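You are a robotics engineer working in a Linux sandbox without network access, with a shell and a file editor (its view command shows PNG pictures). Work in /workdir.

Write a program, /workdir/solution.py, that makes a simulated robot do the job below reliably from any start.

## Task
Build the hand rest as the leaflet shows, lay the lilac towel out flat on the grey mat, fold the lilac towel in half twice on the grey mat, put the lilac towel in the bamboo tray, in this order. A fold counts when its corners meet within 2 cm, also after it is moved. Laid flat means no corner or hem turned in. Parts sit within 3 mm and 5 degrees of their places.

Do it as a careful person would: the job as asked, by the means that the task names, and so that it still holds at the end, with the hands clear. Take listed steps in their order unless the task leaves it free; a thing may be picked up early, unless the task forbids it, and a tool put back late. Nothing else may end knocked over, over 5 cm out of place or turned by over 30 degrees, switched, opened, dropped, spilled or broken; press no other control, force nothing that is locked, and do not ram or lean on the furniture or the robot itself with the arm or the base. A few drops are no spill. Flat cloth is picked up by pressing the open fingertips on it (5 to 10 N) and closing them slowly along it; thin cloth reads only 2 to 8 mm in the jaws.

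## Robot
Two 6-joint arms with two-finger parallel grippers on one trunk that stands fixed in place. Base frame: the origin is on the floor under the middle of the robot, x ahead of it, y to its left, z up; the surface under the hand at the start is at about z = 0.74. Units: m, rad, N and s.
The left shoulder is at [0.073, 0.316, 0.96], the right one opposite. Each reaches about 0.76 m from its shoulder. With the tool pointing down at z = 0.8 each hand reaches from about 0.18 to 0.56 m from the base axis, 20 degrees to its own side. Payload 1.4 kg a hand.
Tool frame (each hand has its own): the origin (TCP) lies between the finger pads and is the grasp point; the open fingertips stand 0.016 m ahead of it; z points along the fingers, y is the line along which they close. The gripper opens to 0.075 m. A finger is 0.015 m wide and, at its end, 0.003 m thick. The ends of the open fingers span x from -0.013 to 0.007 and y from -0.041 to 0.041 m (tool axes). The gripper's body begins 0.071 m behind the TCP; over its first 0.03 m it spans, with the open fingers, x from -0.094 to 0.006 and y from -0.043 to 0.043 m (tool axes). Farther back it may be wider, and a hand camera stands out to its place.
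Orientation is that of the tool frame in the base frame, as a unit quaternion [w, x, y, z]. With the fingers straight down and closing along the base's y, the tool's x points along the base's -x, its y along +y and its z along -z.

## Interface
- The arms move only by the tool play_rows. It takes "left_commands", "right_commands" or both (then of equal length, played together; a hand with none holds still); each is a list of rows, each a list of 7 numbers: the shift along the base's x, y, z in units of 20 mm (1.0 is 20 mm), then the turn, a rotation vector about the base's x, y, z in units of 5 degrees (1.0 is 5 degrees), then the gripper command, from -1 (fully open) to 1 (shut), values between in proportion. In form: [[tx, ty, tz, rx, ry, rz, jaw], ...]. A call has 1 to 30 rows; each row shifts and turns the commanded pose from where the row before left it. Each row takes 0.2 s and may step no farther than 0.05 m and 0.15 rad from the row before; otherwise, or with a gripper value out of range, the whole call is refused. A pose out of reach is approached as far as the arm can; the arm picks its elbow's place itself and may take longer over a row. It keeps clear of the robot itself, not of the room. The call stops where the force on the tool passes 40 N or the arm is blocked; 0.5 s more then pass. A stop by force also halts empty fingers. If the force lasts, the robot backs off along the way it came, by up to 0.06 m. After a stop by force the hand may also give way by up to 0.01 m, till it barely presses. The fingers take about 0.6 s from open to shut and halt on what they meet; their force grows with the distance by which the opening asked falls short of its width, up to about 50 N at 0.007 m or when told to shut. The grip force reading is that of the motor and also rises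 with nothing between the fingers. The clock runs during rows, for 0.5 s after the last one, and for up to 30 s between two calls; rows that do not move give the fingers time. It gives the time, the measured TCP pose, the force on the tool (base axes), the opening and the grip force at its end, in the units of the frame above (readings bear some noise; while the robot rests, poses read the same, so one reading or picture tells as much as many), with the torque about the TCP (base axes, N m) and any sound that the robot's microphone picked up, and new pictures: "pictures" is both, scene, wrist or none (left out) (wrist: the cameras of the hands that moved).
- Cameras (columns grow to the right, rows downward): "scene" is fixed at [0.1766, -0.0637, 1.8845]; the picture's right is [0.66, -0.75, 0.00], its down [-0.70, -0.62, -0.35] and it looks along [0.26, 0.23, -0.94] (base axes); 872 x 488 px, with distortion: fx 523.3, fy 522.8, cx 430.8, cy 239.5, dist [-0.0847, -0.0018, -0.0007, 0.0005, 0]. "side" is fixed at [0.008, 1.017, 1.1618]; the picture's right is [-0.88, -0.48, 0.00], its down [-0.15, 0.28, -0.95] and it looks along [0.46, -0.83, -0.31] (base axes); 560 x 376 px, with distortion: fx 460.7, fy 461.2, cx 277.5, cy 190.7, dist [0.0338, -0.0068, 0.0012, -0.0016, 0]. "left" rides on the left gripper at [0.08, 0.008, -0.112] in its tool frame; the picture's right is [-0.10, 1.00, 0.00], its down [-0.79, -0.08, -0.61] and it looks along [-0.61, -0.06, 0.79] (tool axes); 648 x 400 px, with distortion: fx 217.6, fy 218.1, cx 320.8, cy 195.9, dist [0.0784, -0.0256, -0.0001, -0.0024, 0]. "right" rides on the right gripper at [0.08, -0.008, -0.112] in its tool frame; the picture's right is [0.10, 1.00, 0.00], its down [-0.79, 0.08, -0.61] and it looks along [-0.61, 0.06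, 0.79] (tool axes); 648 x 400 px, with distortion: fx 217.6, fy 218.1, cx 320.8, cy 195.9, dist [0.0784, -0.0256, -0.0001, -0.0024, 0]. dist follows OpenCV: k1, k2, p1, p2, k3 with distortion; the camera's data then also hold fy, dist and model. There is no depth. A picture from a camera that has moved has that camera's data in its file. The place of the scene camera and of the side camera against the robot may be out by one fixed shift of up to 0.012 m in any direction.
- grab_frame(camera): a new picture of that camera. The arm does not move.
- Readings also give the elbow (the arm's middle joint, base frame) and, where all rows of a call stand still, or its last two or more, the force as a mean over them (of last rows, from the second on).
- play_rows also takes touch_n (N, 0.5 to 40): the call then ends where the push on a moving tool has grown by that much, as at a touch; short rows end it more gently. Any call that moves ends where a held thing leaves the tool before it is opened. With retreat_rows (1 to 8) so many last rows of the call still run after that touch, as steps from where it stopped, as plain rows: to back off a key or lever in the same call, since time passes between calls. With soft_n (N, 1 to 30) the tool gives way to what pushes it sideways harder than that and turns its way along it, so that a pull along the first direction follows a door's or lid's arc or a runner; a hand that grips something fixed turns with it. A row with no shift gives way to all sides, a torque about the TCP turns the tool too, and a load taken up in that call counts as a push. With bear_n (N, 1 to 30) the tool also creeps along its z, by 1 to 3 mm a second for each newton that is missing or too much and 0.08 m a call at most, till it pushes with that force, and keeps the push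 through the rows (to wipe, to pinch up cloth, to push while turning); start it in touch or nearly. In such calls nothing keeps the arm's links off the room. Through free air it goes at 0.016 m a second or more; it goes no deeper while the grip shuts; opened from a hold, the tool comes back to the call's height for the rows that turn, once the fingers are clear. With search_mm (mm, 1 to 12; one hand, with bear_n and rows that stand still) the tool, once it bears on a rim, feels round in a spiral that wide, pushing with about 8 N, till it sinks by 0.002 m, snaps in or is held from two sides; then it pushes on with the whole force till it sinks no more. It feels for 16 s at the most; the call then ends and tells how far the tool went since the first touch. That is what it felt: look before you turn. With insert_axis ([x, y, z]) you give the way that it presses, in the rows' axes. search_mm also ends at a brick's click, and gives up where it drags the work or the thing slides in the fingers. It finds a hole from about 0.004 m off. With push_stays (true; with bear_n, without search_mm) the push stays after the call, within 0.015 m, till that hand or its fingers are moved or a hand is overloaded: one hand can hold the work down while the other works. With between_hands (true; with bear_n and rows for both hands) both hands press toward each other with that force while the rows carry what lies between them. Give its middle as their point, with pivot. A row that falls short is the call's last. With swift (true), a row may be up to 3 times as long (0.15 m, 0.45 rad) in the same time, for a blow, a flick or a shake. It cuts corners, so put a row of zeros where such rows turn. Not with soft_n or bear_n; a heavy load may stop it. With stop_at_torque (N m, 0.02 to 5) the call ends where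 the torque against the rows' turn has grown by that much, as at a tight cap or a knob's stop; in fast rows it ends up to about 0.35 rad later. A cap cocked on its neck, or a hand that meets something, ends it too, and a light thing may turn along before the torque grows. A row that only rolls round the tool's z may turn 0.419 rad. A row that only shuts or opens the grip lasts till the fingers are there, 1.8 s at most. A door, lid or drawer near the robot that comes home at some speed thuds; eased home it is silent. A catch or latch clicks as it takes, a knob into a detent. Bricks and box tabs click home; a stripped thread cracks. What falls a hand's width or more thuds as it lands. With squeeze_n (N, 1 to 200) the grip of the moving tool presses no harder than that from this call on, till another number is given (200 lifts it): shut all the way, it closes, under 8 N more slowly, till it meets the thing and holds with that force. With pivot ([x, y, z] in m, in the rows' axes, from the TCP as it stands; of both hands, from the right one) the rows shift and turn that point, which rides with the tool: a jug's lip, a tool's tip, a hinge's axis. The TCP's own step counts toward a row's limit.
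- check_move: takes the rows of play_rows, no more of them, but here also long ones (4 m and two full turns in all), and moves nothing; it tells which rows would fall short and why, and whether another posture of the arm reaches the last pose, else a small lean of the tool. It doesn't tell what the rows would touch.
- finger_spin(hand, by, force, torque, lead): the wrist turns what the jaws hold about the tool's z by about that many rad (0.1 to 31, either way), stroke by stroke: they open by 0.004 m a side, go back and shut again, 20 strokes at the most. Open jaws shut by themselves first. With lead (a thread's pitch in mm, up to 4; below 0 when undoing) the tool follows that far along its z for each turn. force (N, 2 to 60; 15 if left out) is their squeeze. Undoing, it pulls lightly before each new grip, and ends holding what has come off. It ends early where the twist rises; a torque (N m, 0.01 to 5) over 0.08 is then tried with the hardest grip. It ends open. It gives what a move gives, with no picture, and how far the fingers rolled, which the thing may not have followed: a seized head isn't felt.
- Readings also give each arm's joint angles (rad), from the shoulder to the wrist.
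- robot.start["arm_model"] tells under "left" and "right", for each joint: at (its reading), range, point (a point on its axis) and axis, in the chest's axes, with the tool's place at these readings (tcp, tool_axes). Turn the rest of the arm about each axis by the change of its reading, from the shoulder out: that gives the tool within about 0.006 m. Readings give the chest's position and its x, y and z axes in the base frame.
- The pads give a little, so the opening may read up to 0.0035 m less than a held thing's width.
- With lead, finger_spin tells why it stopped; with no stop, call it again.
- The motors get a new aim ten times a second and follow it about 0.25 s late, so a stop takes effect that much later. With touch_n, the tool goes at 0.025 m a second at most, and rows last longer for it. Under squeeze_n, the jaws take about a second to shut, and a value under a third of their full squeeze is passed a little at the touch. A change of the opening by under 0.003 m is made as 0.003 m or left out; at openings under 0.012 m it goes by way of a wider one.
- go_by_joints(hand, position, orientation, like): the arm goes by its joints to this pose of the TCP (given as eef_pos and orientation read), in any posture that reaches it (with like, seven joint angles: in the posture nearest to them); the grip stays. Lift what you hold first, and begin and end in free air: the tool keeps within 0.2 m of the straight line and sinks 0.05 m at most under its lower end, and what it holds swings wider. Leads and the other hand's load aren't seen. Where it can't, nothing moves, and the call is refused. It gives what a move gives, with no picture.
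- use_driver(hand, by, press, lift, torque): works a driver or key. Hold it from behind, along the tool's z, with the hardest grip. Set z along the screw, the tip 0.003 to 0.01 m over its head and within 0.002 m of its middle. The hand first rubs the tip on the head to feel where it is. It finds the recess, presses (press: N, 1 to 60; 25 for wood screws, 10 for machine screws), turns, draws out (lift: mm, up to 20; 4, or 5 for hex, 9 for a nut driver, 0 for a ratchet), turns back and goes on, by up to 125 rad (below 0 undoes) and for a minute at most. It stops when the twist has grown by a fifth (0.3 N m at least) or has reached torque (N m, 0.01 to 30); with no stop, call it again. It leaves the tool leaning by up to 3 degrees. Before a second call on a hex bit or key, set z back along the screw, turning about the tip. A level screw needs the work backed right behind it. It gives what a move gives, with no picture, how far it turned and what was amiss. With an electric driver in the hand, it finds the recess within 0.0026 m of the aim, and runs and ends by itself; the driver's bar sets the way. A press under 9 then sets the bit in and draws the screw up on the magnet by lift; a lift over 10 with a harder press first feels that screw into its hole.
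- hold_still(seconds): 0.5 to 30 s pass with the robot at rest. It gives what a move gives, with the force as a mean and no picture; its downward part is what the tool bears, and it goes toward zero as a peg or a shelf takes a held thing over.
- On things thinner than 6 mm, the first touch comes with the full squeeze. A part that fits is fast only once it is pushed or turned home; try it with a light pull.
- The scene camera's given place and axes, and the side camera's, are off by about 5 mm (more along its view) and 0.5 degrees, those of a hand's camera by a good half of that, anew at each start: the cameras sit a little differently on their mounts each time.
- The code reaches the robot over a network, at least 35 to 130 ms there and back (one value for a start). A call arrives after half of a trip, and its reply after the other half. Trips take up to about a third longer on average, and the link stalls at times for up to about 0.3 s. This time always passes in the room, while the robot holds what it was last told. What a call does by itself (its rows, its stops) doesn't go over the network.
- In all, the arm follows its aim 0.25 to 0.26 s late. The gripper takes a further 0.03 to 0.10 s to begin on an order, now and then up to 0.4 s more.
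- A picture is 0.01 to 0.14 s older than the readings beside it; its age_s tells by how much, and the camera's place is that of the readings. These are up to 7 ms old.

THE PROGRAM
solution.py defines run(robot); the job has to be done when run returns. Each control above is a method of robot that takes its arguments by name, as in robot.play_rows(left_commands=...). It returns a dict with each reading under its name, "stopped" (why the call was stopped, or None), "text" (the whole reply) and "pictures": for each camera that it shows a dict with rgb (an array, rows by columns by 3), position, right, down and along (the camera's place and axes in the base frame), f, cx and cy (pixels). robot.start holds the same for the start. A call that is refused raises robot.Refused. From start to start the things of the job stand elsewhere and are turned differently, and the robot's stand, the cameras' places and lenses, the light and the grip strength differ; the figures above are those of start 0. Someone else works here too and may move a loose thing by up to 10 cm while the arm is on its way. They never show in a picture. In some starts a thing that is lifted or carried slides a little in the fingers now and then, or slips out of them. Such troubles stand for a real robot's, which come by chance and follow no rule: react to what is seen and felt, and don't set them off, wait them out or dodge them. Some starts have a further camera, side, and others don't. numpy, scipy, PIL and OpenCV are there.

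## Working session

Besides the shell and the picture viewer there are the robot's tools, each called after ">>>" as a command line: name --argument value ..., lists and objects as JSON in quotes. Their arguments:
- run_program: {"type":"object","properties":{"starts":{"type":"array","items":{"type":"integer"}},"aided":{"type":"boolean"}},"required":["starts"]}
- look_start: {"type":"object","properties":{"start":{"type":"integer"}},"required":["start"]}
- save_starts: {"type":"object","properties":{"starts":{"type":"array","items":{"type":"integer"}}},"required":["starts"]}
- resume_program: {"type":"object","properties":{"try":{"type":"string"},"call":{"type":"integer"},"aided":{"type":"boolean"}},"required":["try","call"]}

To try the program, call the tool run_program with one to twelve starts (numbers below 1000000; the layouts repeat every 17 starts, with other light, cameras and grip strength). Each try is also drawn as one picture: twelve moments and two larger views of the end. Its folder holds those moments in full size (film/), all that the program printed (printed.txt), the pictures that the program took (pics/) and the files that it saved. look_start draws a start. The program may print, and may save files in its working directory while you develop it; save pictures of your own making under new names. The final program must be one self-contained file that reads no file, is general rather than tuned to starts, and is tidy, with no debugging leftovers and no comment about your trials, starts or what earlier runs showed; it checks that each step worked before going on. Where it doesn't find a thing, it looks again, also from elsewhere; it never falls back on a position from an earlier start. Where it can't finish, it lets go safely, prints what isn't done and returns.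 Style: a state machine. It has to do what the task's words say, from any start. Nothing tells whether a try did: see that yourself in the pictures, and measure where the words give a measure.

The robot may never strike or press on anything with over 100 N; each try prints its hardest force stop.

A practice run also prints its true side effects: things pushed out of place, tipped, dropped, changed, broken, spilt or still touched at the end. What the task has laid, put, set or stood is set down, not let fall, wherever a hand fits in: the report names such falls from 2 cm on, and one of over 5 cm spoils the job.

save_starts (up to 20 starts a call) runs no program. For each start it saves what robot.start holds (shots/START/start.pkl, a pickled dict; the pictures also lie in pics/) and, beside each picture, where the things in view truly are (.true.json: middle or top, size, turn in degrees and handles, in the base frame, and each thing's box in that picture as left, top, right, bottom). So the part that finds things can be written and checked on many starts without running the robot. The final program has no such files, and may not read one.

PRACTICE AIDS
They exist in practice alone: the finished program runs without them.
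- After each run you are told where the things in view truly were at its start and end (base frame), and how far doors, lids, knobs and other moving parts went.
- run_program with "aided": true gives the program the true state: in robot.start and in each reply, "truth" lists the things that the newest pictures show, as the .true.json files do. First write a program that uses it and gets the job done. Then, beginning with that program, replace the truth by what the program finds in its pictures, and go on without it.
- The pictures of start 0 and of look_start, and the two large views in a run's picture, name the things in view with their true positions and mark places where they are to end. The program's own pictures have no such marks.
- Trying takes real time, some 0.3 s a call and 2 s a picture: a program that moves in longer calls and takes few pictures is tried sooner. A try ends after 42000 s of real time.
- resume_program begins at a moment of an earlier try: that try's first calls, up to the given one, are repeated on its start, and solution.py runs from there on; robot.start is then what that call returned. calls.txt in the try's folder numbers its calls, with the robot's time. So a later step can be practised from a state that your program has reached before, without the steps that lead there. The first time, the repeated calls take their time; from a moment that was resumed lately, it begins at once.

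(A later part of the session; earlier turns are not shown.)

View /workdir/my/a.png

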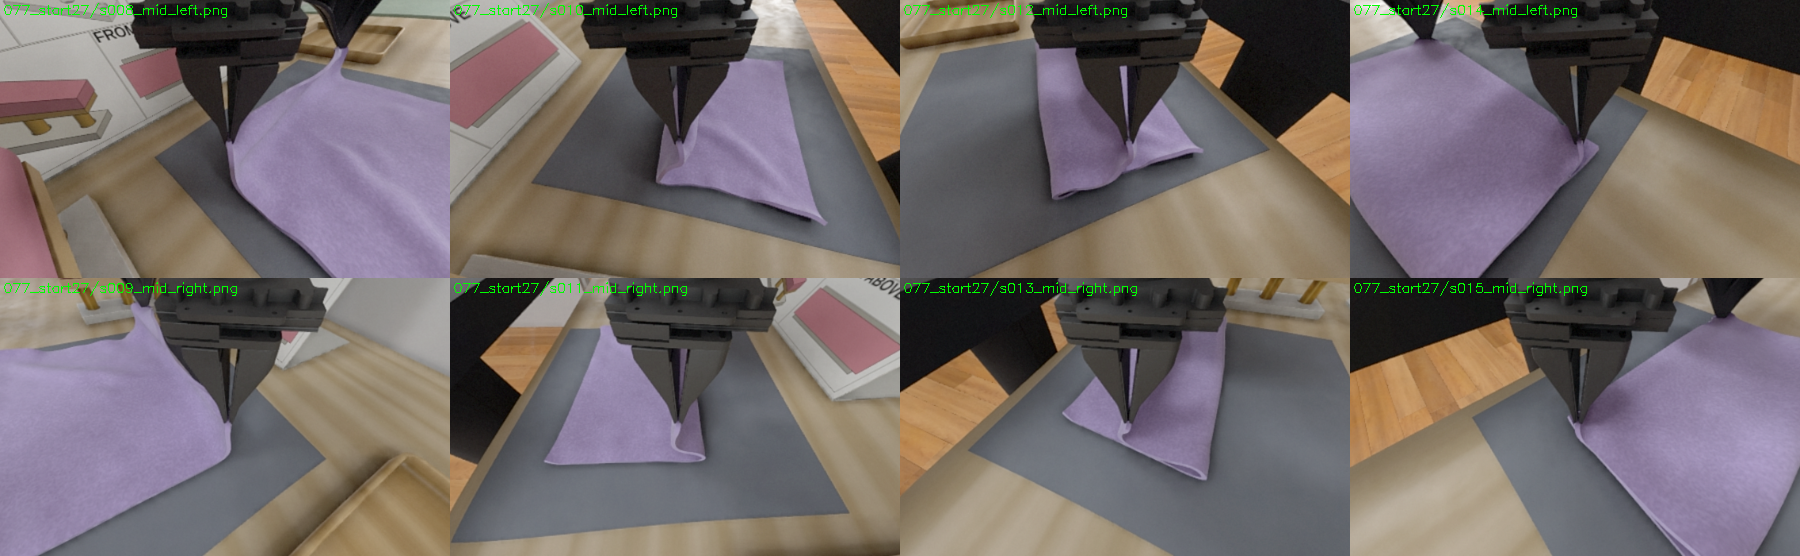

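```bash
cd /workdir && ls src dev && wc -l src/* && cat src/60_towel* 
```

```text
dev:
__pycache__
_t.py
a1.py
a2.py
a3.py
b1.py
cal_data.py
cam0.py
crop.py
e1.py
e2.py
e3.py
e4.py
e5.py
e6.py
ed.py
fit0.py
fit1.py
grip_fit.py
h.py
j.py
k0.py
m0.py
mkcal.py
mkset.py
mkval.py
p.py
probe.py
s_a.py
s_c.py
s_cu.py
s_f.py
s_g.py
s_h.py
s_i.py
s_p.py
s_r.py
s_s.py
s_t.py
sheet.py
sv.sh
t.py
t_a.py
t_b.py
t_bench.py
t_c.py
t_cal.py
t_cal2.py
t_cal3.py
t_cal4.py
t_col.py
t_cu.py
t_cu2.py
t_d.py
t_dim.py
t_dim2.py
t_e.py
t_f.py
t_ff.py
t_g.py
t_h.py
t_hp.py
t_o.py
t_p.py
t_p1.py
t_plan.py
t_r.py
t_tw.py
t_w.py
t_z.py
truth.py
vis.py
x.py
x_apex.py
zoom.py

src:
00_head.py
10_geom.py
20_camera.py
30_rig.py
40_calib.py
45_parts_sight.py
50_towel_sight.py
55_transfer.py
57_assembly.py
60_towel.py
65_towel_steps.py
90_job.py
    47 src/00_head.py
   157 src/10_geom.py
   137 src/20_camera.py
   262 src/30_rig.py
   174 src/40_calib.py
   266 src/45_parts_sight.py
   170 src/50_towel_sight.py
   168 src/55_transfer.py
   257 src/57_assembly.py
   208 src/60_towel.py
   245 src/65_towel_steps.py
   205 src/90_job.py
  2296 total
# ---------------------------------------------------------------------------------------------
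# Pinching cloth
# ---------------------------------------------------------------------------------------------

# The inner fingertip stands on the cloth at the point; the outer one begins a width away, lower by the step.
# Where inward is zero, both close evenly on the point.
Pinch = collections.namedtuple("Pinch", "cost hand point inward width step yaw tilt")

PINCH_DEPTHS = (0.024, 0.030, 0.036)
PRESS = 7.0


def pinch_pose(pinch, opening, height=0.0):
    lean = turn(np.arcsin(min(0.74, pinch.step / (opening + 0.003))) * np.cross(pinch.inward, UP))
    return tip_pose(pinch.point + height * UP - lean @ pinch.inward * opening / 2,
                    lean @ tool_axes(pinch.yaw, pinch.tilt))


def shut_to(pinch):
    """The opening down to which the fingers slide along the table before they grip."""
    return 0.005 + 0.6 * pinch.step


def key_poses(pinch):
    return [pinch_pose(pinch, *at) for at in ((pinch.width, 0.0), (shut_to(pinch), 0.0), (pinch.width, 0.05))]


def is_reached(pinch):
    return all(pinch.hand.reaches(*pose) for pose in key_poses(pinch))


def is_clear(pinch, boxes):
    return all(clearance(pose.points(hand_shape(pinch.width)), boxes) > 0.006 for pose in key_poses(pinch))


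def plan_pinch(hand, edge, boxes, depth=PINCH_DEPTHS[0], step=0.002, askew=0.6, cost=lambda pinch: 0.0):
    """The best way to stand one finger so deep inside an edge or corner and the other just outside, or None."""
    point, width = at_height(edge.tip + depth * edge.inward, MAT_Z + step), depth + 0.008 + step / 2
    radial, pinches = azimuth(hand.side, point), []
    for half, off in itertools.product((-1, 1), np.linspace(-askew, askew, 1 + 2 * round(askew / 0.075))):
        inward = turn(off * UP) @ edge.inward
        roll = wrap(heading(inward) + half * np.pi / 2 - radial)
        for tilt in np.arange(0, 0.7, 0.05) if abs(roll) < 1.95 else []:
            pinch = Pinch(tilt + 1.5 * abs(off) + 0.05 * abs(roll), hand, point, inward, width, step, radial + roll, tilt)
            if is_reached(pinch):
                if is_clear(pinch, boxes):
                    pinches.append(pinch._replace(cost=pinch.cost + cost(pinch)))
                break
    return min(pinches, key=lambda pinch: pinch.cost, default=None)


def stand_over(rig, places, height=0.1):
    """Takes each open hand to where its camera looks down on a point, with the given yaw."""
    routes = {}
    for hand, (point, yaw) in places.items():
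        hand.opening = OPEN
        tips = at_height(point, MAT_Z + height)
        tips -= 0.1 * np.clip(hand.least_tilt(tips, tool_axes(yaw)), 0.0, 0.6) * bearing(azimuth(hand.side, tips))
        pose = hand.route([tips], [tool_axes(yaw)])[0]
        is_near = norm((hand.fingertips - point)[:2]) < 0.33 and hand.position[2] < TRAVEL_Z + 0.02
        routes[hand.side] = [pose] if is_near else hand.way_to(*pose)
    if rig.follow(routes):
        raise Trouble("a hand did not get over the towel")


def closing_rows(pinch):
    """Rows that slide the outer fingertip along the table up to the inner one, ever more slowly."""
    openings = shut_to(pinch) + (min(pinch.width, pinch.hand.width) - shut_to(pinch)) * np.linspace(1, 0, 11) ** 1.4
    poses = [pinch.hand.read_for(*pinch_pose(pinch, opening)) for opening in openings]
    return [row_for(after[0] - before[0], turn_between(before[1], after[1]), opening)
            for before, after, opening in zip(poses, poses[1:], openings[1:])]


def pinch_up(rig, pinches, least=0.001, squeeze=200):
    """Presses the inner fingertips on the cloth, slides the outer ones slowly up to them, grips and lifts a little.

    Jaws that read less than the least have not got enough cloth, and open again."""
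    for pinch in pinches:
        pinch.hand.opening = pinch.width
    if rig.follow({p.hand.side: [pinch_pose(p, p.width, 0.045), pinch_pose(p, p.width, 0.02)] for p in pinches}):
        raise Trouble("a hand did not get down to the towel")
    for pinch in pinches:
        pinch.hand.move(*pinch_pose(pinch, pinch.width, MAT_Z + pinch.step - 0.014 - pinch.point[2]), touch_n=4)
    LOG("touch", *[p.hand.fingertips for p in pinches])
    rig.play({p.hand.side: [row_for(0 * X, 0 * X, p.width)] * 2 for p in pinches}, bear_n=PRESS, squeeze_n=squeeze)
    LOG("bear", *[p.hand.fingertips for p in pinches])
    for _ in range(3):
        stopped = rig.play({p.hand.side: closing_rows(p) for p in pinches}, bear_n=PRESS)
        if "left the tool" not in (stopped or "") or min(p.hand.width for p in pinches) < 0.016:
            break
    for pinch in pinches:
        pinch.hand.opening = 0.0
    rig.play({p.hand.side: [row_for(0 * X, 0 * X, 0.0)] * 2 for p in pinches})
    LOG("shut", *[p.hand.fingertips for p in pinches])
    rig.follow({p.hand.side: [p.hand.pose.raised(0.015)] for p in pinches}, speed=0.05)
    rig.note("pinched")
    for pinch in pinches:
        if pinch.hand.width < least:
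            pinch.hand.move(*pinch.hand.pose.raised(-0.01))
            let_go(rig, {pinch.hand: -pinch.inward})


def carry(rig, ways, speed=0.15):
    """Moves the fingertips of each hand through its points, with its orientations there, and checks the hold.

    The last leg is a call of its own, which takes up what the soft joints have left over."""
    routes = {hand: hand.route(*way) for hand, way in ways.items()}
    for legs in (slice(0, -1), slice(-1, None)):
        stopped = rig.follow({hand.side: route[legs] for hand, route in routes.items()}, speed=speed)
        if "left the tool" in (stopped or "") or not all(hand.holds for hand in ways):
            raise Trouble("the towel slipped out of the fingers")
        if stopped and any(norm(hand.position - route[legs][-1].middle) > 0.025 for hand, route in routes.items()):
            raise Trouble("a hand with the towel was stopped on its way")
    LOG("off", *[hand.fingertips - way[0][-1] for hand, way in ways.items()])


def let_go(rig, outward, sweep=0.0, opening=0.036):
    """Opens the outer fingers while the inner ones stay, then draws the hands outward by the sweep, and up."""
    for hand in outward:
        hand.opening = opening
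    rig.play({hand.side: [row_for(0.004 * away, 0 * X, width) for width in np.linspace(0.012, opening, 4)]
              for hand, away in outward.items()})
    rig.follow({hand.side: [Solid(hand.position + sweep * away + rise * UP, hand.axes) for rise in (0.004, 0.06)]
                for hand, away in outward.items()}, speed=0.12)


def put_cloth_down(rig, middle):
    """Lays whatever cloth the hands still hold down across this place on the mat, and lets go."""
    holding = [hand for hand in rig.hands.values() if hand.holds and hand.fingertips[2] > MAT_Z + 0.05]
    if holding:
        start = np.mean([hand.fingertips for hand in holding], 0)
        shift = at_height(middle - 0.12 * X, MAT_Z + 0.02) - start
        with contextlib.suppress(Trouble):
            carry(rig, {hand: upright(hand, hand.fingertips + np.linspace(0 * X, shift, 7)[1:], tool_yaw(hand.axes))
                        for hand in holding})
    for hand in rig.hands.values():
        if hand.opening == 0.0:
            hand.grip(0.04, rows=3)


def close_look(hand, corner):
    """The corner as the hand's own camera sees it from above."""
    outline = Outline.find(hand.look(), Chart.around(corner.tip, 0.075, 0.001))
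    if outline is None:
        raise Trouble("the towel is not where it was")
    near = [found for found in outline.corners(0.035)
            if norm(found.tip - corner.tip) < 0.03 and found.inward @ corner.inward > 0.5]
    if not near and corner.score > 0.5:
        raise Trouble("a corner of the towel is not where it was")
    seen = max(near, key=lambda found: found.score * np.exp(-norm(found.tip - corner.tip) / 0.02),
               default=outline.outermost(corner.inward, corner.tip))
    LOG("look", hand.side, seen.tip, seen.tip - corner.tip, seen.score)
    return seen


def plan_corners(corners, boxes, depth=PINCH_DEPTHS[0], earlier=None):
    """A pinch for each hand's corner that keeps it off the other hand and near its earlier yaw; None if none."""
    def cost(pinch):
        camera = pinch.point - 0.11 * bearing(pinch.yaw)
        crowding = sum(5 * max(0.0, 0.22 - norm((camera - corner.tip)[:2]))
                       for hand, corner in corners.items() if hand is not pinch.hand)
        return crowding + (2.0 * (abs(wrap(pinch.yaw - earlier[pinch.hand].yaw)) > 0.9) if earlier else 0.0)

    pinches = {hand: plan_pinch(hand, corner, boxes, depth, cost=cost) for hand, corner in corners.items()}
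    return None if None in pinches.values() else pinches


def take_corners(rig, corners, boxes):
    """Pinches each hand's corner by its tip, a little deeper each time that it misses; gives the pinches."""
    corners, pinches = dict(corners), plan_corners(corners, boxes)
    for depth in PINCH_DEPTHS if pinches else []:
        free = [hand for hand in corners if not hand.holds]
        stand_over(rig, {hand: (pinches[hand].point, pinches[hand].yaw) for hand in free})
        for hand in free:
            corners[hand] = close_look(hand, corners[hand])
        closer = plan_corners(corners, boxes, depth, pinches)
        for hand in free:
            point = at_height(corners[hand].tip + depth * corners[hand].inward, pinches[hand].point[2])
            pinches[hand] = closer[hand] if closer else pinches[hand]._replace(point=point, width=depth + 0.009)
        pinch_up(rig, [pinches[hand] for hand in free])
        if all(hand.holds for hand in corners):
            return pinches
    raise Trouble("a corner of the towel could not be pinched")


def upright(hand, points, yaws):
    """The points, and orientations with the fingers down at these yaws or as near to them as the arm gets."""
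    orientations = []
    for point, yaw in zip(points, np.broadcast_to(yaws, len(points))):
        radial = azimuth(hand.side, point)
        choices = [tool_axes(radial + roll) for roll in np.linspace(np.clip(yaw - radial, -1.8, 1.8), 0.0, 12)]
        orientations.append(next((axes for axes in choices if -0.1 < hand.least_tilt(point, axes) < np.inf), choices[-1]))
    return points, orientations


def arch(start, end, rise):
    """Points from one place over to another; they come down gently, so that cloth stays taut behind the hand."""
    shares = np.array([0.05, 0.15, 0.3, 0.45, 0.6, 0.75, 0.88, 1.0])[:, None]
    heights = np.array([0.3, 0.7, 1.0, 0.95, 0.72, 0.42, 0.18, 0.0])[:, None]
    return start + shares * (end - start) + rise * heights * UP


def hem_yaw(pinch, hem, goal_hem, goal_inward):
    """The yaw that has the pinched corner lying untwisted when its hem and inside point the new ways."""
    tab = bearing(pinch.yaw) * np.sign(bearing(pinch.yaw) @ hem)
    goal_tab = np.cross(UP, goal_inward) * np.sign(np.cross(UP, goal_inward) @ goal_hem)
    return (pinch.yaw + wrap(heading(goal_hem) - heading(hem))
            + wrap(heading(goal_tab) - heading(goal_hem)) - wrap(heading(tab) - heading(hem)))
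```

```bash
cd /workdir && cat src/65_towel_steps* && cat dev/x_apex.py && cat dev/j.py
```

```text
# ---------------------------------------------------------------------------------------------
# Spreading, folding and putting away
# ---------------------------------------------------------------------------------------------

# The towel's outline when flat, folded once and folded twice: depth, width, and how far it may be off.
FLAT, HALF, QUARTER = (0.296, 0.296, 0.014), (0.151, 0.302, 0.016), (0.151, 0.160, 0.020)
# The inner layer of the second fold has the shorter way round; the first fold is skewed to share that out.
SKEW = 0.009
PAR = dict(xleft=0.007, xright=0.011, left=-0.020, right=0.004, z1=0.015, h1=0.085, in2=0.021, x2=0.003, z2=0.028, h2=0.08, d2=0.024,
           d3=0.031, s3=0.002, z3=0.035, o3=0.065, f3=200, t3=0.15)


def spread_middle(mat):
    """Where on the mat the flat towel is best reached by both hands."""
    return placed([np.clip(0.43 - mat[0], -0.035, -0.015), np.clip(-0.02 - mat[1], -0.022, 0.022), 0.0], mat)


def off_arm(point, hand, place):
    """How far a point is, seen from above, from the arm whose hand is at the place."""
    arm, point = (place - SHOULDER[hand.side])[:2], (point - SHOULDER[hand.side])[:2]
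    return norm(point - np.clip(point @ arm / (arm @ arm), 0, 1) * arm)


def best_hem(rig, towel, boxes, freshness):
    """The two corners, one for each hand, that most likely have one hem between them: score, corners and length."""
    pairs, best = [], (0.0, None, 0.0)
    for first, second in itertools.permutations(towel.tips(), 2):
        right, left = sorted((first, second), key=lambda corner: corner.tip[1])
        length, across = towel.between(first, second), left.tip - right.tip
        room = min(off_arm(left.tip, rig.right, right.tip), off_arm(right.tip, rig.left, left.tip))
        if 0.24 < length < 0.36 and room > 0.2 and across[1] > 0.3 * norm(across):
            score = first.score * second.score * freshness(first, second) / (1 + ((length - 0.28) / 0.04) ** 2)
            pairs.append((score, {rig.left: left, rig.right: right}, length))
    for score, corners, length in sorted(pairs, key=lambda pair: -pair[0]):
        pinches = score > best[0] and plan_corners(corners, boxes)
        if pinches:
            score /= 1 + sum(pinch.cost for pinch in pinches.values()) / 2
            best = max(best, (score, corners, length), key=lambda pair: pair[0])
    return best


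def hang_and_lay(rig, corners, length, boxes, middle):
    """Lifts the towel by two corners till it hangs free, and lays it down toward the robot round the middle."""
    pinches = take_corners(rig, corners, boxes)
    left, right = rig.left.fingertips, rig.right.fingertips
    start = np.r_[(left + right) / 2 + 0.04 * UP, heading(left - right), norm(left - right)]
    span, near = np.clip(length + 0.015, 0.27, TOWEL) - 0.028, middle[0] - TOWEL / 2 + 0.014
    top = np.array([near + TOWEL + 0.05, middle[1], MAT_Z + TOWEL + 0.025, np.pi / 2, span])
    low = np.array([near + 0.03, middle[1], MAT_Z + 0.03, np.pi / 2, span])
    rise = np.linspace(start, top, 8)
    rise[:, 2] = start[2] + (top[2] - start[2]) * np.sin(np.linspace(0, np.pi / 2, 8))
    way = np.vstack([rise, np.linspace(top, low, 9)[1:], low - [0.03, 0, 0.025, 0, 0]])
    up, down, outward = {}, {}, {}
    for hand, pinch in pinches.items():
        sign = SIGN[hand.side]
        points = np.array([step[:3] + sign * step[4] / 2 * bearing(step[3]) for step in way])
        outward[hand] = unit(sign * Y - X)
        last = hem_yaw(pinch, sign * unit(right - left), -sign * Y, -outward[hand])
        hanging = last + sign * np.pi / 4
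        yaws = np.r_[np.linspace(pinch.yaw, hanging, 8), np.linspace(hanging, last, 9)]
        yaws = sign * np.minimum(sign * yaws, max(0.7, sign * pinch.yaw))
        up[hand], down[hand] = upright(hand, points[:8], yaws[:8]), upright(hand, points[8:], yaws[8:])
    carry(rig, up, speed=0.18)
    rig.note("hang")
    carry(rig, down)
    rig.note("laid")
    let_go(rig, outward, 0.014)


def runway(hand, mat, boxes):
    """The two ends of the stretch, from before the tray across the mat, along which a hand pulls the towel open."""
    start = placed([-0.09, -0.48, 0.0], mat)
    direction = unit(placed([0.02, 0.0, 0.0], mat) - start)
    within = [point for point in start + np.arange(0, 0.69, 0.015)[:, None] * direction
              if hand.least_tilt(point, tool_axes(azimuth(hand.side, point))) < 0.75]
    clear = [point for point in within if clearance(point[None] + 0.02 * UP, boxes) > 0.07]
    if len(clear) < 2:
        raise Trouble("there is no room to pull the towel open")
    return clear[0], clear[-1]


def best_lead(hand, towel, goal, boxes, freshness):
    """The corner by which the hand best pulls the towel to the goal; None if it reaches none."""
    choices = []
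    for corner in towel.tips():
        pinch = plan_pinch(hand, corner, boxes)
        leading = 0.6 + 0.4 * unit(corner.tip - towel.middle) @ unit(goal - towel.middle)
        if pinch:
            choices.append((corner.score * freshness(corner) * leading / (1 + pinch.cost), corner))
    return max(choices, key=lambda choice: choice[0], default=(0.0, None))[1]


def take_top_layer(rig, towel, near, boxes):
    """Pinches up a ridge of the uppermost cloth with both fingers, about there and rather with the right hand."""
    pinches = []
    for point, hand in itertools.product(towel.points[::12], rig.hands.values()):
        spot = point + 0.045 * unit(towel.middle - point)
        across = bearing(azimuth(hand.side, spot) + np.pi / 2)
        pinch = plan_pinch(hand, Corner(spot - 0.02 * across, across, np.pi, 0.0, 0), boxes, 0.02, 0.0, 0.0)
        if pinch:
            cost = pinch.cost + 10 * norm(point - near) + 5 * (hand is rig.left)
            pinches.append(pinch._replace(cost=cost, point=pinch.point + 0.025 * UP, inward=0 * X, width=0.04))
    if not pinches:
        raise Trouble("the towel is out of reach")
    pinch = min(pinches, key=lambda pinch: pinch.cost)
    stand_over(rig, {pinch.hand: (pinch.point, pinch.yaw)})
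    pinch_up(rig, [pinch])
    if not pinch.hand.holds:
        raise Trouble("the towel could not be pinched")
    return pinch._replace(inward=unit(at_height(towel.middle - pinch.point, 0.0)))


def pull_open(rig, pinch, start, goal):
    """Pulls the pinched cloth across the table to the goal, so that the rest trails behind it and opens.

    Where the goal is too near for that, the towel is first lifted till it hangs, and taken to the start."""
    hand = pinch.hand
    here, steps = hand.fingertips, np.linspace(0, 1, 9)[:, None]
    if norm(goal - here) < 0.25 or (here - start) @ unit(goal - start) > 0.3 or here[0] > goal[0]:
        top = start + 0.38 * UP
        carry(rig, {hand: upright(hand, np.vstack([np.linspace(here, at_height(here, top[2] - 0.1), 4)[1:], top]), pinch.yaw)})
        here = start + 0.3 * unit(goal - start)
        points = np.vstack([np.linspace(top, here + 0.06 * UP, 5)[1:-1], np.linspace(here + 0.06 * UP, goal + 0.03 * UP, 5)])
    else:
        points = here + steps * (goal - here) + (0.03 + 0.04 * np.sin(np.pi * steps)) * UP
    points = np.vstack([points, goal + 0.006 * UP])
    swing = wrap(heading(here - goal) - heading(pinch.inward))
    way = upright(hand, points, pinch.yaw + swing * np.minimum(1, np.linspace(0, 2, len(points))))
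    carry(rig, {hand: way})
    rig.note("dragged")
    let_go(rig, {hand: turn((tool_yaw(way[1][-1]) - pinch.yaw) * UP) @ -pinch.inward}, 0.014)


def fold_once(rig, towel, boxes):
    """Folds the far hem onto the near one, with a hand at each corner."""
    near_right, far_right, far_left, near_left = towel.frame_corners()
    targets = {rig.left: near_left, rig.right: near_right}
    stand_over(rig, {hand: (corner.tip + 0.03 * X, SIGN[hand.side] * 0.6) for hand, corner in targets.items()})
    targets = {hand: close_look(hand, corner) for hand, corner in targets.items()}
    across = unit(targets[rig.left].tip - targets[rig.right].tip)
    ways, outward = {}, {}
    for hand, pinch in take_corners(rig, {rig.left: far_left, rig.right: far_right}, boxes).items():
        hem = -SIGN[hand.side] * across
        inward = unit(hem + np.cross(across, UP))
        end = at_height(targets[hand].tip + PAR["x"+hand.side] * np.cross(across, UP) + PAR[hand.side] * across, MAT_Z + PAR["z1"])
        yaw = next((yaw for yaw in np.linspace(hem_yaw(pinch, hem, hem, inward), pinch.yaw, 12)
                    if abs(hand.least_tilt(end, tool_axes(yaw))) < 0.35), pinch.yaw)
        points = arch(hand.fingertips - 0.01 * UP, end, PAR["h1"])
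        ways[hand] = upright(hand, points, np.linspace(pinch.yaw, yaw, len(points)))
        outward[hand] = -inward
    carry(rig, ways, speed=0.12)
    rig.note("folded")
    let_go(rig, outward)


def edge_between(first, second):
    """The middle of the edge from one corner anticlockwise to the next."""
    return Corner((first.tip + second.tip) / 2, np.cross(UP, unit(second.tip - first.tip)), np.pi, 1.0, 0)


def look_at_edge(hand, edge, z):
    """The middle of the folded towel's short edge as the hand's own camera sees it."""
    stand_over(hand.rig, {hand: (edge.tip, 0.0)}, 0.14)
    outline = Outline.find(hand.look(), Chart.around(edge.tip, 0.13, 0.001), z)
    seen = outline and outline.edge_near(edge, TOWEL / 2)
    if not seen:
        raise Trouble("an edge of the towel is not where it was")
    LOG("edge", hand.side, seen.tip, seen.tip - edge.tip, seen.inward)
    return seen


def fold_again(rig, towel, boxes):
    """Folds the left edge of the doubled towel onto its right edge, with one hand at the middle of that edge."""
    near_right, far_right, far_left, near_left = towel.frame_corners()
    edge, target = edge_between(far_left, near_left), edge_between(near_right, far_right)
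    LOG("scene edges", *[(towel.edge_near(e, TOWEL / 2) or e).tip for e in (target, edge)])

    def plan(hand, edge):
        return plan_pinch(hand, edge, boxes, PAR["d2"], 0.005, 0.0, lambda pinch: 2 * abs(wrap(pinch.yaw)))

    def cost(hand):
        pinch = plan(hand, edge)
        return pinch.cost + 1.5 * abs(hand.least_tilt(target.tip + 0.03 * (target.inward + UP), tool_axes(0.0))) if pinch else np.inf

    hand = min(rig.hands.values(), key=cost)
    target = look_at_edge(hand, target, 0.749)
    pinch = plan(hand, look_at_edge(hand, edge, 0.749))
    if pinch is None:
        raise Trouble("the doubled towel's edge is out of reach")
    pinch_up(rig, [pinch], 0.0032)
    if not hand.holds:
        raise Trouble("both layers of the doubled towel could not be pinched")
    points = arch(hand.fingertips - 0.01 * UP, at_height(target.tip + PAR["in2"] * target.inward + PAR["x2"] * np.cross(target.inward, UP), MAT_Z + PAR["z2"]), PAR["h2"])
    spin = wrap(heading(-target.inward) - heading(pinch.inward))
    carry(rig, {hand: (points, [tool_axes(pinch.yaw + spin * share, pinch.tilt * (1 - share))
                                for share in np.linspace(0, 1, len(points))])}, speed=0.12)
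    rig.note("folded")
    let_go(rig, {hand: -target.inward})


def squeeze_corners(hand, corner, boxes):
    """Stands a finger on each side of the folded towel's four corners and closes them, which holds every layer."""
    yaw = heading(corner.inward)
    stand_over(hand.rig, {hand: (corner.tip + 0.02 * corner.inward, yaw)})
    outline = Outline.find(hand.look(), Chart.around(corner.tip, 0.09, 0.001), 0.748)
    seen = outline and outline.corner_near(corner)
    if not seen:
        raise Trouble("the folded towel's corners are not where they were")
    LOG("stack", seen.tip, seen.tip - corner.tip)
    point = at_height(seen.tip + turn(yaw * UP) @ [PAR["d3"], PAR["s3"], 0.0], MAT_Z)
    for tilt in sorted(np.arange(-0.7, 0.9, 0.05), key=lambda tilt: abs(tilt - PAR["t3"])):
        pinch = Pinch(tilt, hand, point, 0 * X, OPEN, 0.0, yaw, tilt)
        if is_reached(pinch) and is_clear(pinch, boxes):
            pinch_up(hand.rig, [pinch], 0.005, PAR["f3"])
            break
    if not hand.holds:
        raise Trouble("the fingers did not get all layers of the folded towel")


def way_into(hand, tray):
    """The way from high over the tray's far left corner down to its near right one, with its orientations."""
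    inward = bearing(tray.yaw + np.pi / 4)
    axes, end = tool_axes(heading(inward), 0.15), at_height(tray.middle - 0.1 * inward, TRAY_Z)
    length = next((length for length in np.arange(0.22, 0.12, -0.01)
                   if hand.least_tilt(end + length * inward + 0.25 * UP, axes) < 0.9), 0.12)
    steps = ((1.0, 0.25), (1.0, 0.21), (0.8, 0.165), (0.6, 0.12), (0.4, 0.08), (0.2, PAR["z3"] + 0.01), (0.0, PAR["z3"]))
    return [end + share * length * inward + height * UP for share, height in steps], [axes] * len(steps)


def put_in_tray(rig, towel, tray, mat, boxes):
    """Lifts the folded towel by its four corners till it hangs, and draws it down into the tray along the diagonal."""
    hand, corner = rig.right, towel.frame_corners()[0]
    squeeze_corners(hand, corner, boxes)
    top = at_height(corner.tip + 0.14 * corner.inward, MAT_Z + 0.25)
    carry(rig, {hand: (np.linspace(hand.fingertips, top, 6)[1:], [hand.axes] * 5)}, speed=0.12)
    for _ in range(4):
        points, orientations = way_into(hand, tray)
        carry(rig, {hand: (np.linspace(hand.fingertips, points[0], 4)[1:], orientations[:3])})
        aimed, tray = tray, find_tray(rig.scene(), mat) or tray
        if norm(tray.middle - aimed.middle) < 0.015:
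            break
    rig.note("over")
    carry(rig, {hand: (points[1:], orientations[1:])}, speed=0.1)
    rig.note("down")
    let_go(rig, {hand: 0 * X}, opening=PAR["o3"])
DevJob.MOST_TRIES=dict(Job.MOST_TRIES,spread_towel=0,unfold_towel=0,put_away=1,second_fold=1,first_fold=2,survey_parts=16)
_r=Outline.is_rectangle
Outline.is_rectangle=lambda s,d,w,t: _r(s,d,w,t if d>0.2 else t+0.012)
V=[dict(h=0.045,d=0.028,st=0.008),dict(h=0.075,d=0.028,st=0.008)][variant()%2]
def fold_again(rig, towel, boxes):
    near_right, far_right, far_left, near_left = towel.frame_corners()
    target, edge = edge_between(far_left, near_left), edge_between(near_right, far_right)
    def plan(hand, edge):
        return plan_pinch(hand, edge, boxes, 0.034, 0.005, 0.0, lambda pinch: 2 * abs(wrap(pinch.yaw)))
    def cost(hand):
        pinch = plan(hand, edge)
        return pinch.cost + 1.5 * abs(hand.least_tilt(target.tip + 0.03 * (target.inward + UP), tool_axes(0.0))) if pinch else np.inf
    hand = min(rig.hands.values(), key=cost)
    target = look_at_edge(hand, target, 0.749)
    pinch = plan(hand, look_at_edge(hand, edge, 0.749))
    pinch_up(rig, [pinch], 0.0032)
    points = arch(hand.fingertips - 0.01 * UP, at_height(target.tip + 0.024 * target.inward -0.005*X, MAT_Z + PAR["z2"]), PAR["h2"])
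    spin = wrap(heading(-target.inward) - heading(pinch.inward))
    carry(rig, {hand: (points, [tool_axes(pinch.yaw + spin * share, pinch.tilt * (1 - share))
                                for share in np.linspace(0, 1, len(points))])}, speed=0.12)
    rig.note("folded")
    let_go(rig, {hand: -target.inward})
def put_in_tray(rig, towel, tray, mat, boxes):
    LOG('variant',V)
    hand, corner = rig.right, towel.frame_corners()[1]
    pinch=plan_pinch(hand,corner,boxes,V['d'],V['st'],0.15)
    stand_over(rig,{hand:(pinch.point,pinch.yaw)})
    corner=close_look(hand,corner._replace(score=0.3))
    pinch=plan_pinch(hand,corner,boxes,V['d'],V['st'],0.15); LOG('pinch',pinch.point,pinch.yaw,pinch.tilt)
    pinch_up(rig,[pinch])
    d=bearing(tray.yaw-np.pi/4); L=lambda s,z,o=0: at_height(tray.middle+s*d+o*np.cross(d,UP),MAT_Z+z)
    h=V['h']
    pts=list(np.linspace(hand.fingertips+0.01*UP,L(-0.21,0.035,0.015),4))+[L(-0.17,h,0.012),L(-0.1,h+0.01,0.005)]
    carry(rig,{hand:upright(hand,np.array(pts),pinch.yaw)},speed=0.08); rig.note('rim'); rig.scene()
    pts=[L(-0.05,h+0.01),L(0,h),L(0.05,0.04),L(0.09,0.03)]
    carry(rig,{hand:upright(hand,np.array(pts),pinch.yaw)},speed=0.08); rig.note('down')
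    let_go(rig,{hand:0*X})
import os, pickle, time, glob, copy, traceback, builtins
np.set_printoptions(precision=3, suppress=True, linewidth=200)
def print(*a,**k):
    with open('log.txt','a') as f: builtins.print(*a,file=f,**k)
START=int(os.getcwd().split('start')[-1].split('_')[0]) if 'start' in os.getcwd() else -1
class Spy:
    def __init__(s,robot): s.r=robot; s.start=robot.start; s.Refused=robot.Refused; s.n=0; s.truth={}; s.t=0; s.note(robot.start); s.last=None
    def note(s,rep):
        tr=rep.get('truth') or []
        for t in tr:
            if t['name']!='gold post': s.truth[t['name']]=t
        s.truth['posts']=[t for t in tr if t['name']=='gold post']
        s.t=rep.get('time',s.t)
    def __getattr__(s,k):
        def f(**kw):
            rep=getattr(s.r,k)(**kw); s.n+=1; s.note(rep)
            open('texts.txt','a').write(f"--- {s.n} {k} { {a:(len(b) if a.endswith('commands') else b) for a,b in kw.items()} }\n{rep.get('text','')[:1500]}\n")
            if 'out of reach' in rep.get('text',''): print('   !!',s.n,[l[:170] for l in rep['text'].split('\n') if 'out of reach' in l])
            if rep.get('stopped') and 'touch_n' not in kw: print('   !stop',s.n,rep['stopped'][:150])
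            return rep
        return f
def fmt(x):
    if isinstance(x,Plan): return f'plan(from {fmt(x.thing)} to {fmt(x.goal)} lift {x.lift} cost {x.grip.cost:.2f} w {x.grip.width})'
    if isinstance(x,Solid): return f"<{' '.join('%.1f'%v for v in x.middle*1000)} | {' '.join('%.1f'%v for v in np.degrees(turn_between(np.eye(3),x.axes)))}>"
    if isinstance(x,np.ndarray): return '('+' '.join('%.0f'%v for v in x.ravel()*1000)+')'
    return f'{x:.3g}' if isinstance(x,float) else str(x)
class DevJob(Job):
    STOP=None; noting=False; KEEP=('first_fold','second_fold','put_away','check_tray','straighten_fold','check_folds')
    def __init__(s,robot):
        s.spy=Spy(robot); Job.__init__(s,s.spy); rig=s.rig; s.k=0; s.t0=time.time(); s.tmat=None
        rig.note=s.note; rig.log=s.log; globals()['LOG']=s.log; s.first=None; s.tag='x'
        scene=rig.scene
        def sc():
            v=scene(); s.keep(s.tag,'scene',v); return v
        rig.scene=sc
        for h in rig.hands.values():
            def lk(h=h,look=h.look):
                v=look()
                if s.tag in s.KEEP and not s.noting: s.keep(s.tag,h.side,v)
                return v
            h.look=lk
        if 'grey mat' in s.spy.truth: s.tmat=np.r_[s.spy.truth['grey mat']['top'],0]
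        t=robot.start['time']
        if t>1:
            fs=glob.glob(f'/workdir/my/state/{START}_*.pkl'); q=np.r_[robot.start['left_joint angles'],robot.start['right_joint angles']]
            f=min(fs,key=lambda f:abs(float(f.split('_')[-1][:-4])-t)); S=pickle.load(open(f,'rb')); print('resumed',f,t)
            s.first=S.pop('state'); s.spy.n=S.pop('n'); rig.scene_change,rig.greys,c=S.pop('rig'); s.__dict__.update(S); s.uncalibrated=[]
            s.tray=s.tray and Solid(*s.tray)
            if s.bench:
                b=s.bench; s.bench=B=Bench.__new__(Bench); B.foot=b['foot'] and Solid(*b['foot']); B.cushion=b['cushion'] and Solid(*b['cushion']); B.filled=b['filled']; B.posts=[]
            for a in SIDES: rig.hands[a].errors,rig.hands[a].mount,rig.hands[a].opening=c[a]
    def log(s,*a): print(f'[{s.spy.n}]',*map(fmt,a))
    def mine(s,p): return placed(np.array(p)-s.tmat[:3],s.mat)
    def keep(s,tag,c,v):
        s.k+=1; n=f's{s.k:03d}_{tag}_{c}'; cv2.imwrite(n+'.png',v.image[:,:,::-1].astype(np.uint8))
        pickle.dump((v.image.astype(np.uint8),v.position,v.axes,v.lens,np.packbits(v.hidden),s.spy.truth.get('lilac towel'),s.mat,s.tmat,v.grey,dict(s.spy.truth)),open(n+'.pkl','wb'))
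    def note(s,tag,*more):
        hs=[h for h in s.rig.hands.values() if h.opening==0 or h in more]
        if s.tmat is not None:
            s.noting=True
            for h in hs: s.keep(tag,h.side,h.look())
            s.noting=False
        print(f'[{s.spy.n}]',tag,f's{s.k}',*[f"{h.side[0]} p={fmt(h.fingertips)} w={h.width*1000:.1f}" for h in hs]); s.truth(False)
    def truth(s,parts=True):
        T=s.spy.truth
        if s.tmat is None or s.mat is None: return
        if s.done and 'lilac towel' in T:
            t=T['lilac towel']; c=s.mine(t['own_corners'])
            print('     T open',t['lies_open'],*map(fmt,c),'gaps',[int(1000*norm((a-b)[:2])) for i,a in enumerate(c[:3]) for b in c[i+1:]] if s.folds or s.tag=='first_fold' else '')
        else:
            m=lambda t:fmt(s.mine(t['centre']))
            print('     T',*[f"{n[-7:]}{m(T[n])}y{T[n]['yaw']:.0f}t{T[n]['tilt']}" for n in ('hand rest foot','wrist cushion') if n in T],*[f"{m(t)}t{t['tilt']}" for t in T['posts']])
    def step(s,state):
        if s.first: state=getattr(s,s.first); s.first=None
        s.tag=name=state.__name__
        if name.startswith('survey'):
            b=s.bench and dict(foot=s.bench.foot and tuple(s.bench.foot),cushion=s.bench.cushion and tuple(s.bench.cushion),filled=s.bench.filled)
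            rig=s.rig; S=dict(state=name,n=s.spy.n,rig=(rig.scene_change,rig.greys,{a:(h.errors,h.mount,h.opening) for a,h in rig.hands.items()}),bench=b,
                   **{k:getattr(s,k) for k in 'mat tmat folds done cushion_pressed'.split()},tray=s.tray and tuple(s.tray))
            pickle.dump(S,open(f'/workdir/my/state/{START}_{s.spy.t:.1f}.pkl','wb'))
        print(f'== {name} call {s.spy.n} t={s.spy.t} real={time.time()-s.t0:.0f}')
        try: nxt=state()
        except (Trouble,s.spy.Refused):
            s.note('trouble'); raise
        except Exception:
            print('CRASH',traceback.format_exc()); return None
        if name.startswith('survey'): print(f'   s{s.k}',f'area {s.towel.area/TOWEL**2:.2f}' if s.towel else (s.bench.filled,[int(stands(p)) for p in s.bench.posts])); s.truth()
        if nxt and s.STOP and s.STOP(nxt.__name__): return None
        return nxt
def run(robot):
    DevJob(robot).run()
def variant():
    n=0
    while True:
        try: os.mkdir(f'/workdir/my/var/{n}'); return n
        except FileExistsError: n+=1
```

```bash
cd /workdir && cat src/90_job*
```

```text
# ---------------------------------------------------------------------------------------------
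# The job
# ---------------------------------------------------------------------------------------------

class Job:
    """The state machine: each state is a method that does one step and gives the next state.

    After every step, and after every trouble, a survey finds out from a new picture how things stand."""

    MOST_TRIES = {"find_the_mat": 4, "calibrate_arms": 3, "survey_parts": 32, "survey_towel": 40, "spread_towel": 10, "put_away": 4}
    GOALS = ("build the hand rest", "lay the towel out flat", "fold the towel once", "fold the towel again",
             "put the towel in the tray")

    def __init__(self, robot):
        self.robot, self.rig = robot, Rig(robot)
        self.tries, self.done = collections.Counter(), 0
        self.mat = self.bench = self.plan = self.towel = self.tray = None
        self.uncalibrated, self.cushion_pressed = list(self.rig.hands.values()), False
        self.folds, self.pulled, self.tried_places = 0, False, []

    def run(self):
        state = self.find_the_mat
        while state:
            name = state.__name__
            self.tries[name] += 1
            if self.tries[name] > self.MOST_TRIES.get(name, 12):
                break
            try:
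                state = self.step(state)
            except (Trouble, self.robot.Refused) as trouble:
                print("%s: %s" % (name.replace("_", " "), trouble))
                state = self.recover
        if state:
            self.let_go_safely()
            print("Not done: " + ", ".join(self.GOALS[self.done:]))

    def step(self, state):
        return state()

    def let_go_safely(self):
        with contextlib.suppress(Trouble, self.robot.Refused):
            if self.done:
                put_cloth_down(self.rig, spread_middle(self.mat))
            self.rig.park()

    def recover(self):
        self.tries["recover"] = 0
        self.let_go_safely()
        if self.uncalibrated:
            return self.calibrate_arms if self.mat is not None else self.find_the_mat
        return self.survey_towel if self.done else self.survey_parts

    # Getting ready

    def find_the_mat(self):
        self.rig.park()
        view = self.rig.grab("scene")
        found = find_mat(view)
        if found is None:
            raise Trouble("the mat does not show")
        self.mat, self.rig.scene_change = found
        self.rig.greys["scene"] = mat_colour([view.nudged(self.rig.scene_change)], self.mat)
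        return self.calibrate_arms

    def calibrate_arms(self):
        self.uncalibrated = [hand for hand in self.uncalibrated if not calibrate(hand, self.mat)]
        if self.uncalibrated and self.tries["calibrate_arms"] < self.MOST_TRIES["calibrate_arms"]:
            return self.calibrate_arms
        self.uncalibrated = []
        return self.survey_parts

    # The hand rest

    def survey_parts(self):
        hand = self.rig.left
        self.rig.park()
        self.bench = bench = Bench(self.rig.scene(), self.mat, self.bench)
        if bench.topped and self.cushion_pressed:
            self.done = 1
            return self.survey_towel
        self.cushion_pressed = False
        if bench.foot is None or bench.cushion is None or not (bench.posts or all(bench.filled)):
            raise Trouble("not all parts of the hand rest show")
        if bench.topped:
            return self.move_cushion_aside
        if not any(bench.filled) and self.tries["move_cushion_aside"] + self.tries["place_foot"] < 5:
            if cushion_is_in_the_way(hand, bench):
                return self.move_cushion_aside
            self.plan = plan_foot(hand, bench)
            if self.plan:
                return self.place_foot
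        if all(bench.filled):
            return self.fit_cushion
        return self.fit_post if stands(self.next_post) else self.stand_post

    @property
    def next_post(self):
        """The loose post nearest to the foot, but rather one that has not been tried where it is."""
        return min(self.bench.posts, key=lambda post: norm(post.middle - self.bench.foot.middle)
                   + sum(norm(post.middle - place) < 0.015 for place in self.tried_places) // 2)

    def move_cushion_aside(self):
        shelve_cushion(self.rig.left, self.bench)
        return self.survey_parts

    def place_foot(self):
        move_foot(self.rig.left, self.plan)
        return self.survey_parts

    def stand_post(self):
        post = self.next_post
        self.tried_places.append(post.middle)
        stand_post_up(self.rig.left, self.bench, post)
        return self.survey_parts

    def fit_post(self):
        post = self.next_post
        self.tried_places.append(post.middle)
        fit_one_post(self.rig.left, self.bench, post)
        return self.survey_parts

    def fit_cushion(self):
        fit_the_cushion(self.rig.left, self.bench)
        self.cushion_pressed, self.tried_places = True, []
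        return self.survey_parts

    # The towel

    @property
    def boxes(self):
        return self.bench.obstacles() + rim_of(self.tray) + [drop_before(self.mat)]

    def survey_towel(self):
        self.rig.park()
        view = self.rig.scene()
        self.tray = find_tray(view, self.mat) or self.tray
        self.towel = towel = Outline.find(view, Chart(self.mat[:2] + [-0.32, -0.65], self.mat[:2] + [0.42, 0.35], 0.002))
        if towel is None or self.tray is None:
            raise Trouble("the towel or the tray does not show")
        if self.folds == 2 and norm((towel.middle - self.tray.middle)[:2]) < 0.05:
            return self.check_tray
        on_mat = towel.beyond(Solid.level(self.mat[:3], self.mat[3]), MAT_SIZE) < 0.004
        for folds, shape, state in ((2, QUARTER, self.put_away), (1, HALF, self.second_fold), (0, FLAT, self.first_fold)):
            if folds <= self.folds and on_mat and towel.is_rectangle(*shape):
                self.folds, self.done = folds, 2 + folds
                return state
        was_folded, self.folds, self.done = self.folds and towel.area < 0.6 * TOWEL ** 2, 0, 1
        return self.unfold_towel if was_folded else self.spread_towel

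    def freshness(self, *corners):
        """Less for corners at places where the towel was tried before and has stayed."""
        return 0.3 ** sum(norm(corner.tip - place) < 0.012 for corner in corners for place in self.tried_places)

    def spread_towel(self):
        """Hangs the towel by a hem where one shows; else pulls it open and hangs it by any two places in turn."""
        score, corners, length = best_hem(self.rig, self.towel, self.boxes, self.freshness)
        LOG("pair", score, length, *[c.tip for c in (corners or {}).values()])
        if corners is None or score < (0.001 if self.pulled else 0.04) or self.towel.area < 0.4 * TOWEL ** 2 and not self.pulled:
            return self.pull_towel
        self.tried_places += [corner.tip for corner in corners.values()]
        self.pulled = False
        hang_and_lay(self.rig, corners, length, self.boxes, spread_middle(self.mat))
        return self.survey_towel

    def pull_towel(self):
        hand = self.rig.right
        start, goal = runway(hand, self.mat, self.boxes)
        corner = best_lead(hand, self.towel, goal, self.boxes, self.freshness)
        if corner is None:
            return self.unfold_towel
        LOG("drag", hand.side, corner.tip, corner.score, goal)
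        self.tried_places.append(corner.tip)
        pull_open(self.rig, take_corners(self.rig, {hand: corner}, self.boxes)[hand], start, goal)
        self.pulled = True
        return self.survey_towel

    def unfold_towel(self):
        pinch = take_top_layer(self.rig, self.towel, self.towel.outermost(unit(X + Y)).tip, self.boxes)
        LOG("ridge", pinch.hand.side, pinch.point)
        pull_open(self.rig, pinch, *runway(pinch.hand, self.mat, self.boxes))
        self.pulled = True
        return self.survey_towel

    def first_fold(self):
        self.folds = 1
        fold_once(self.rig, self.towel, self.boxes)
        return self.survey_towel

    def second_fold(self):
        self.folds = 2
        fold_again(self.rig, self.towel, self.boxes)
        return self.survey_towel

    def put_away(self):
        put_in_tray(self.rig, self.towel, self.tray, self.mat, self.boxes)
        return self.survey_towel

    def check_tray(self):
        self.towel.is_rectangle(*QUARTER)
        LOG("beyond", self.towel.beyond(self.tray, TRAY))
        return None


def run(robot):
    Job(robot).run()
```

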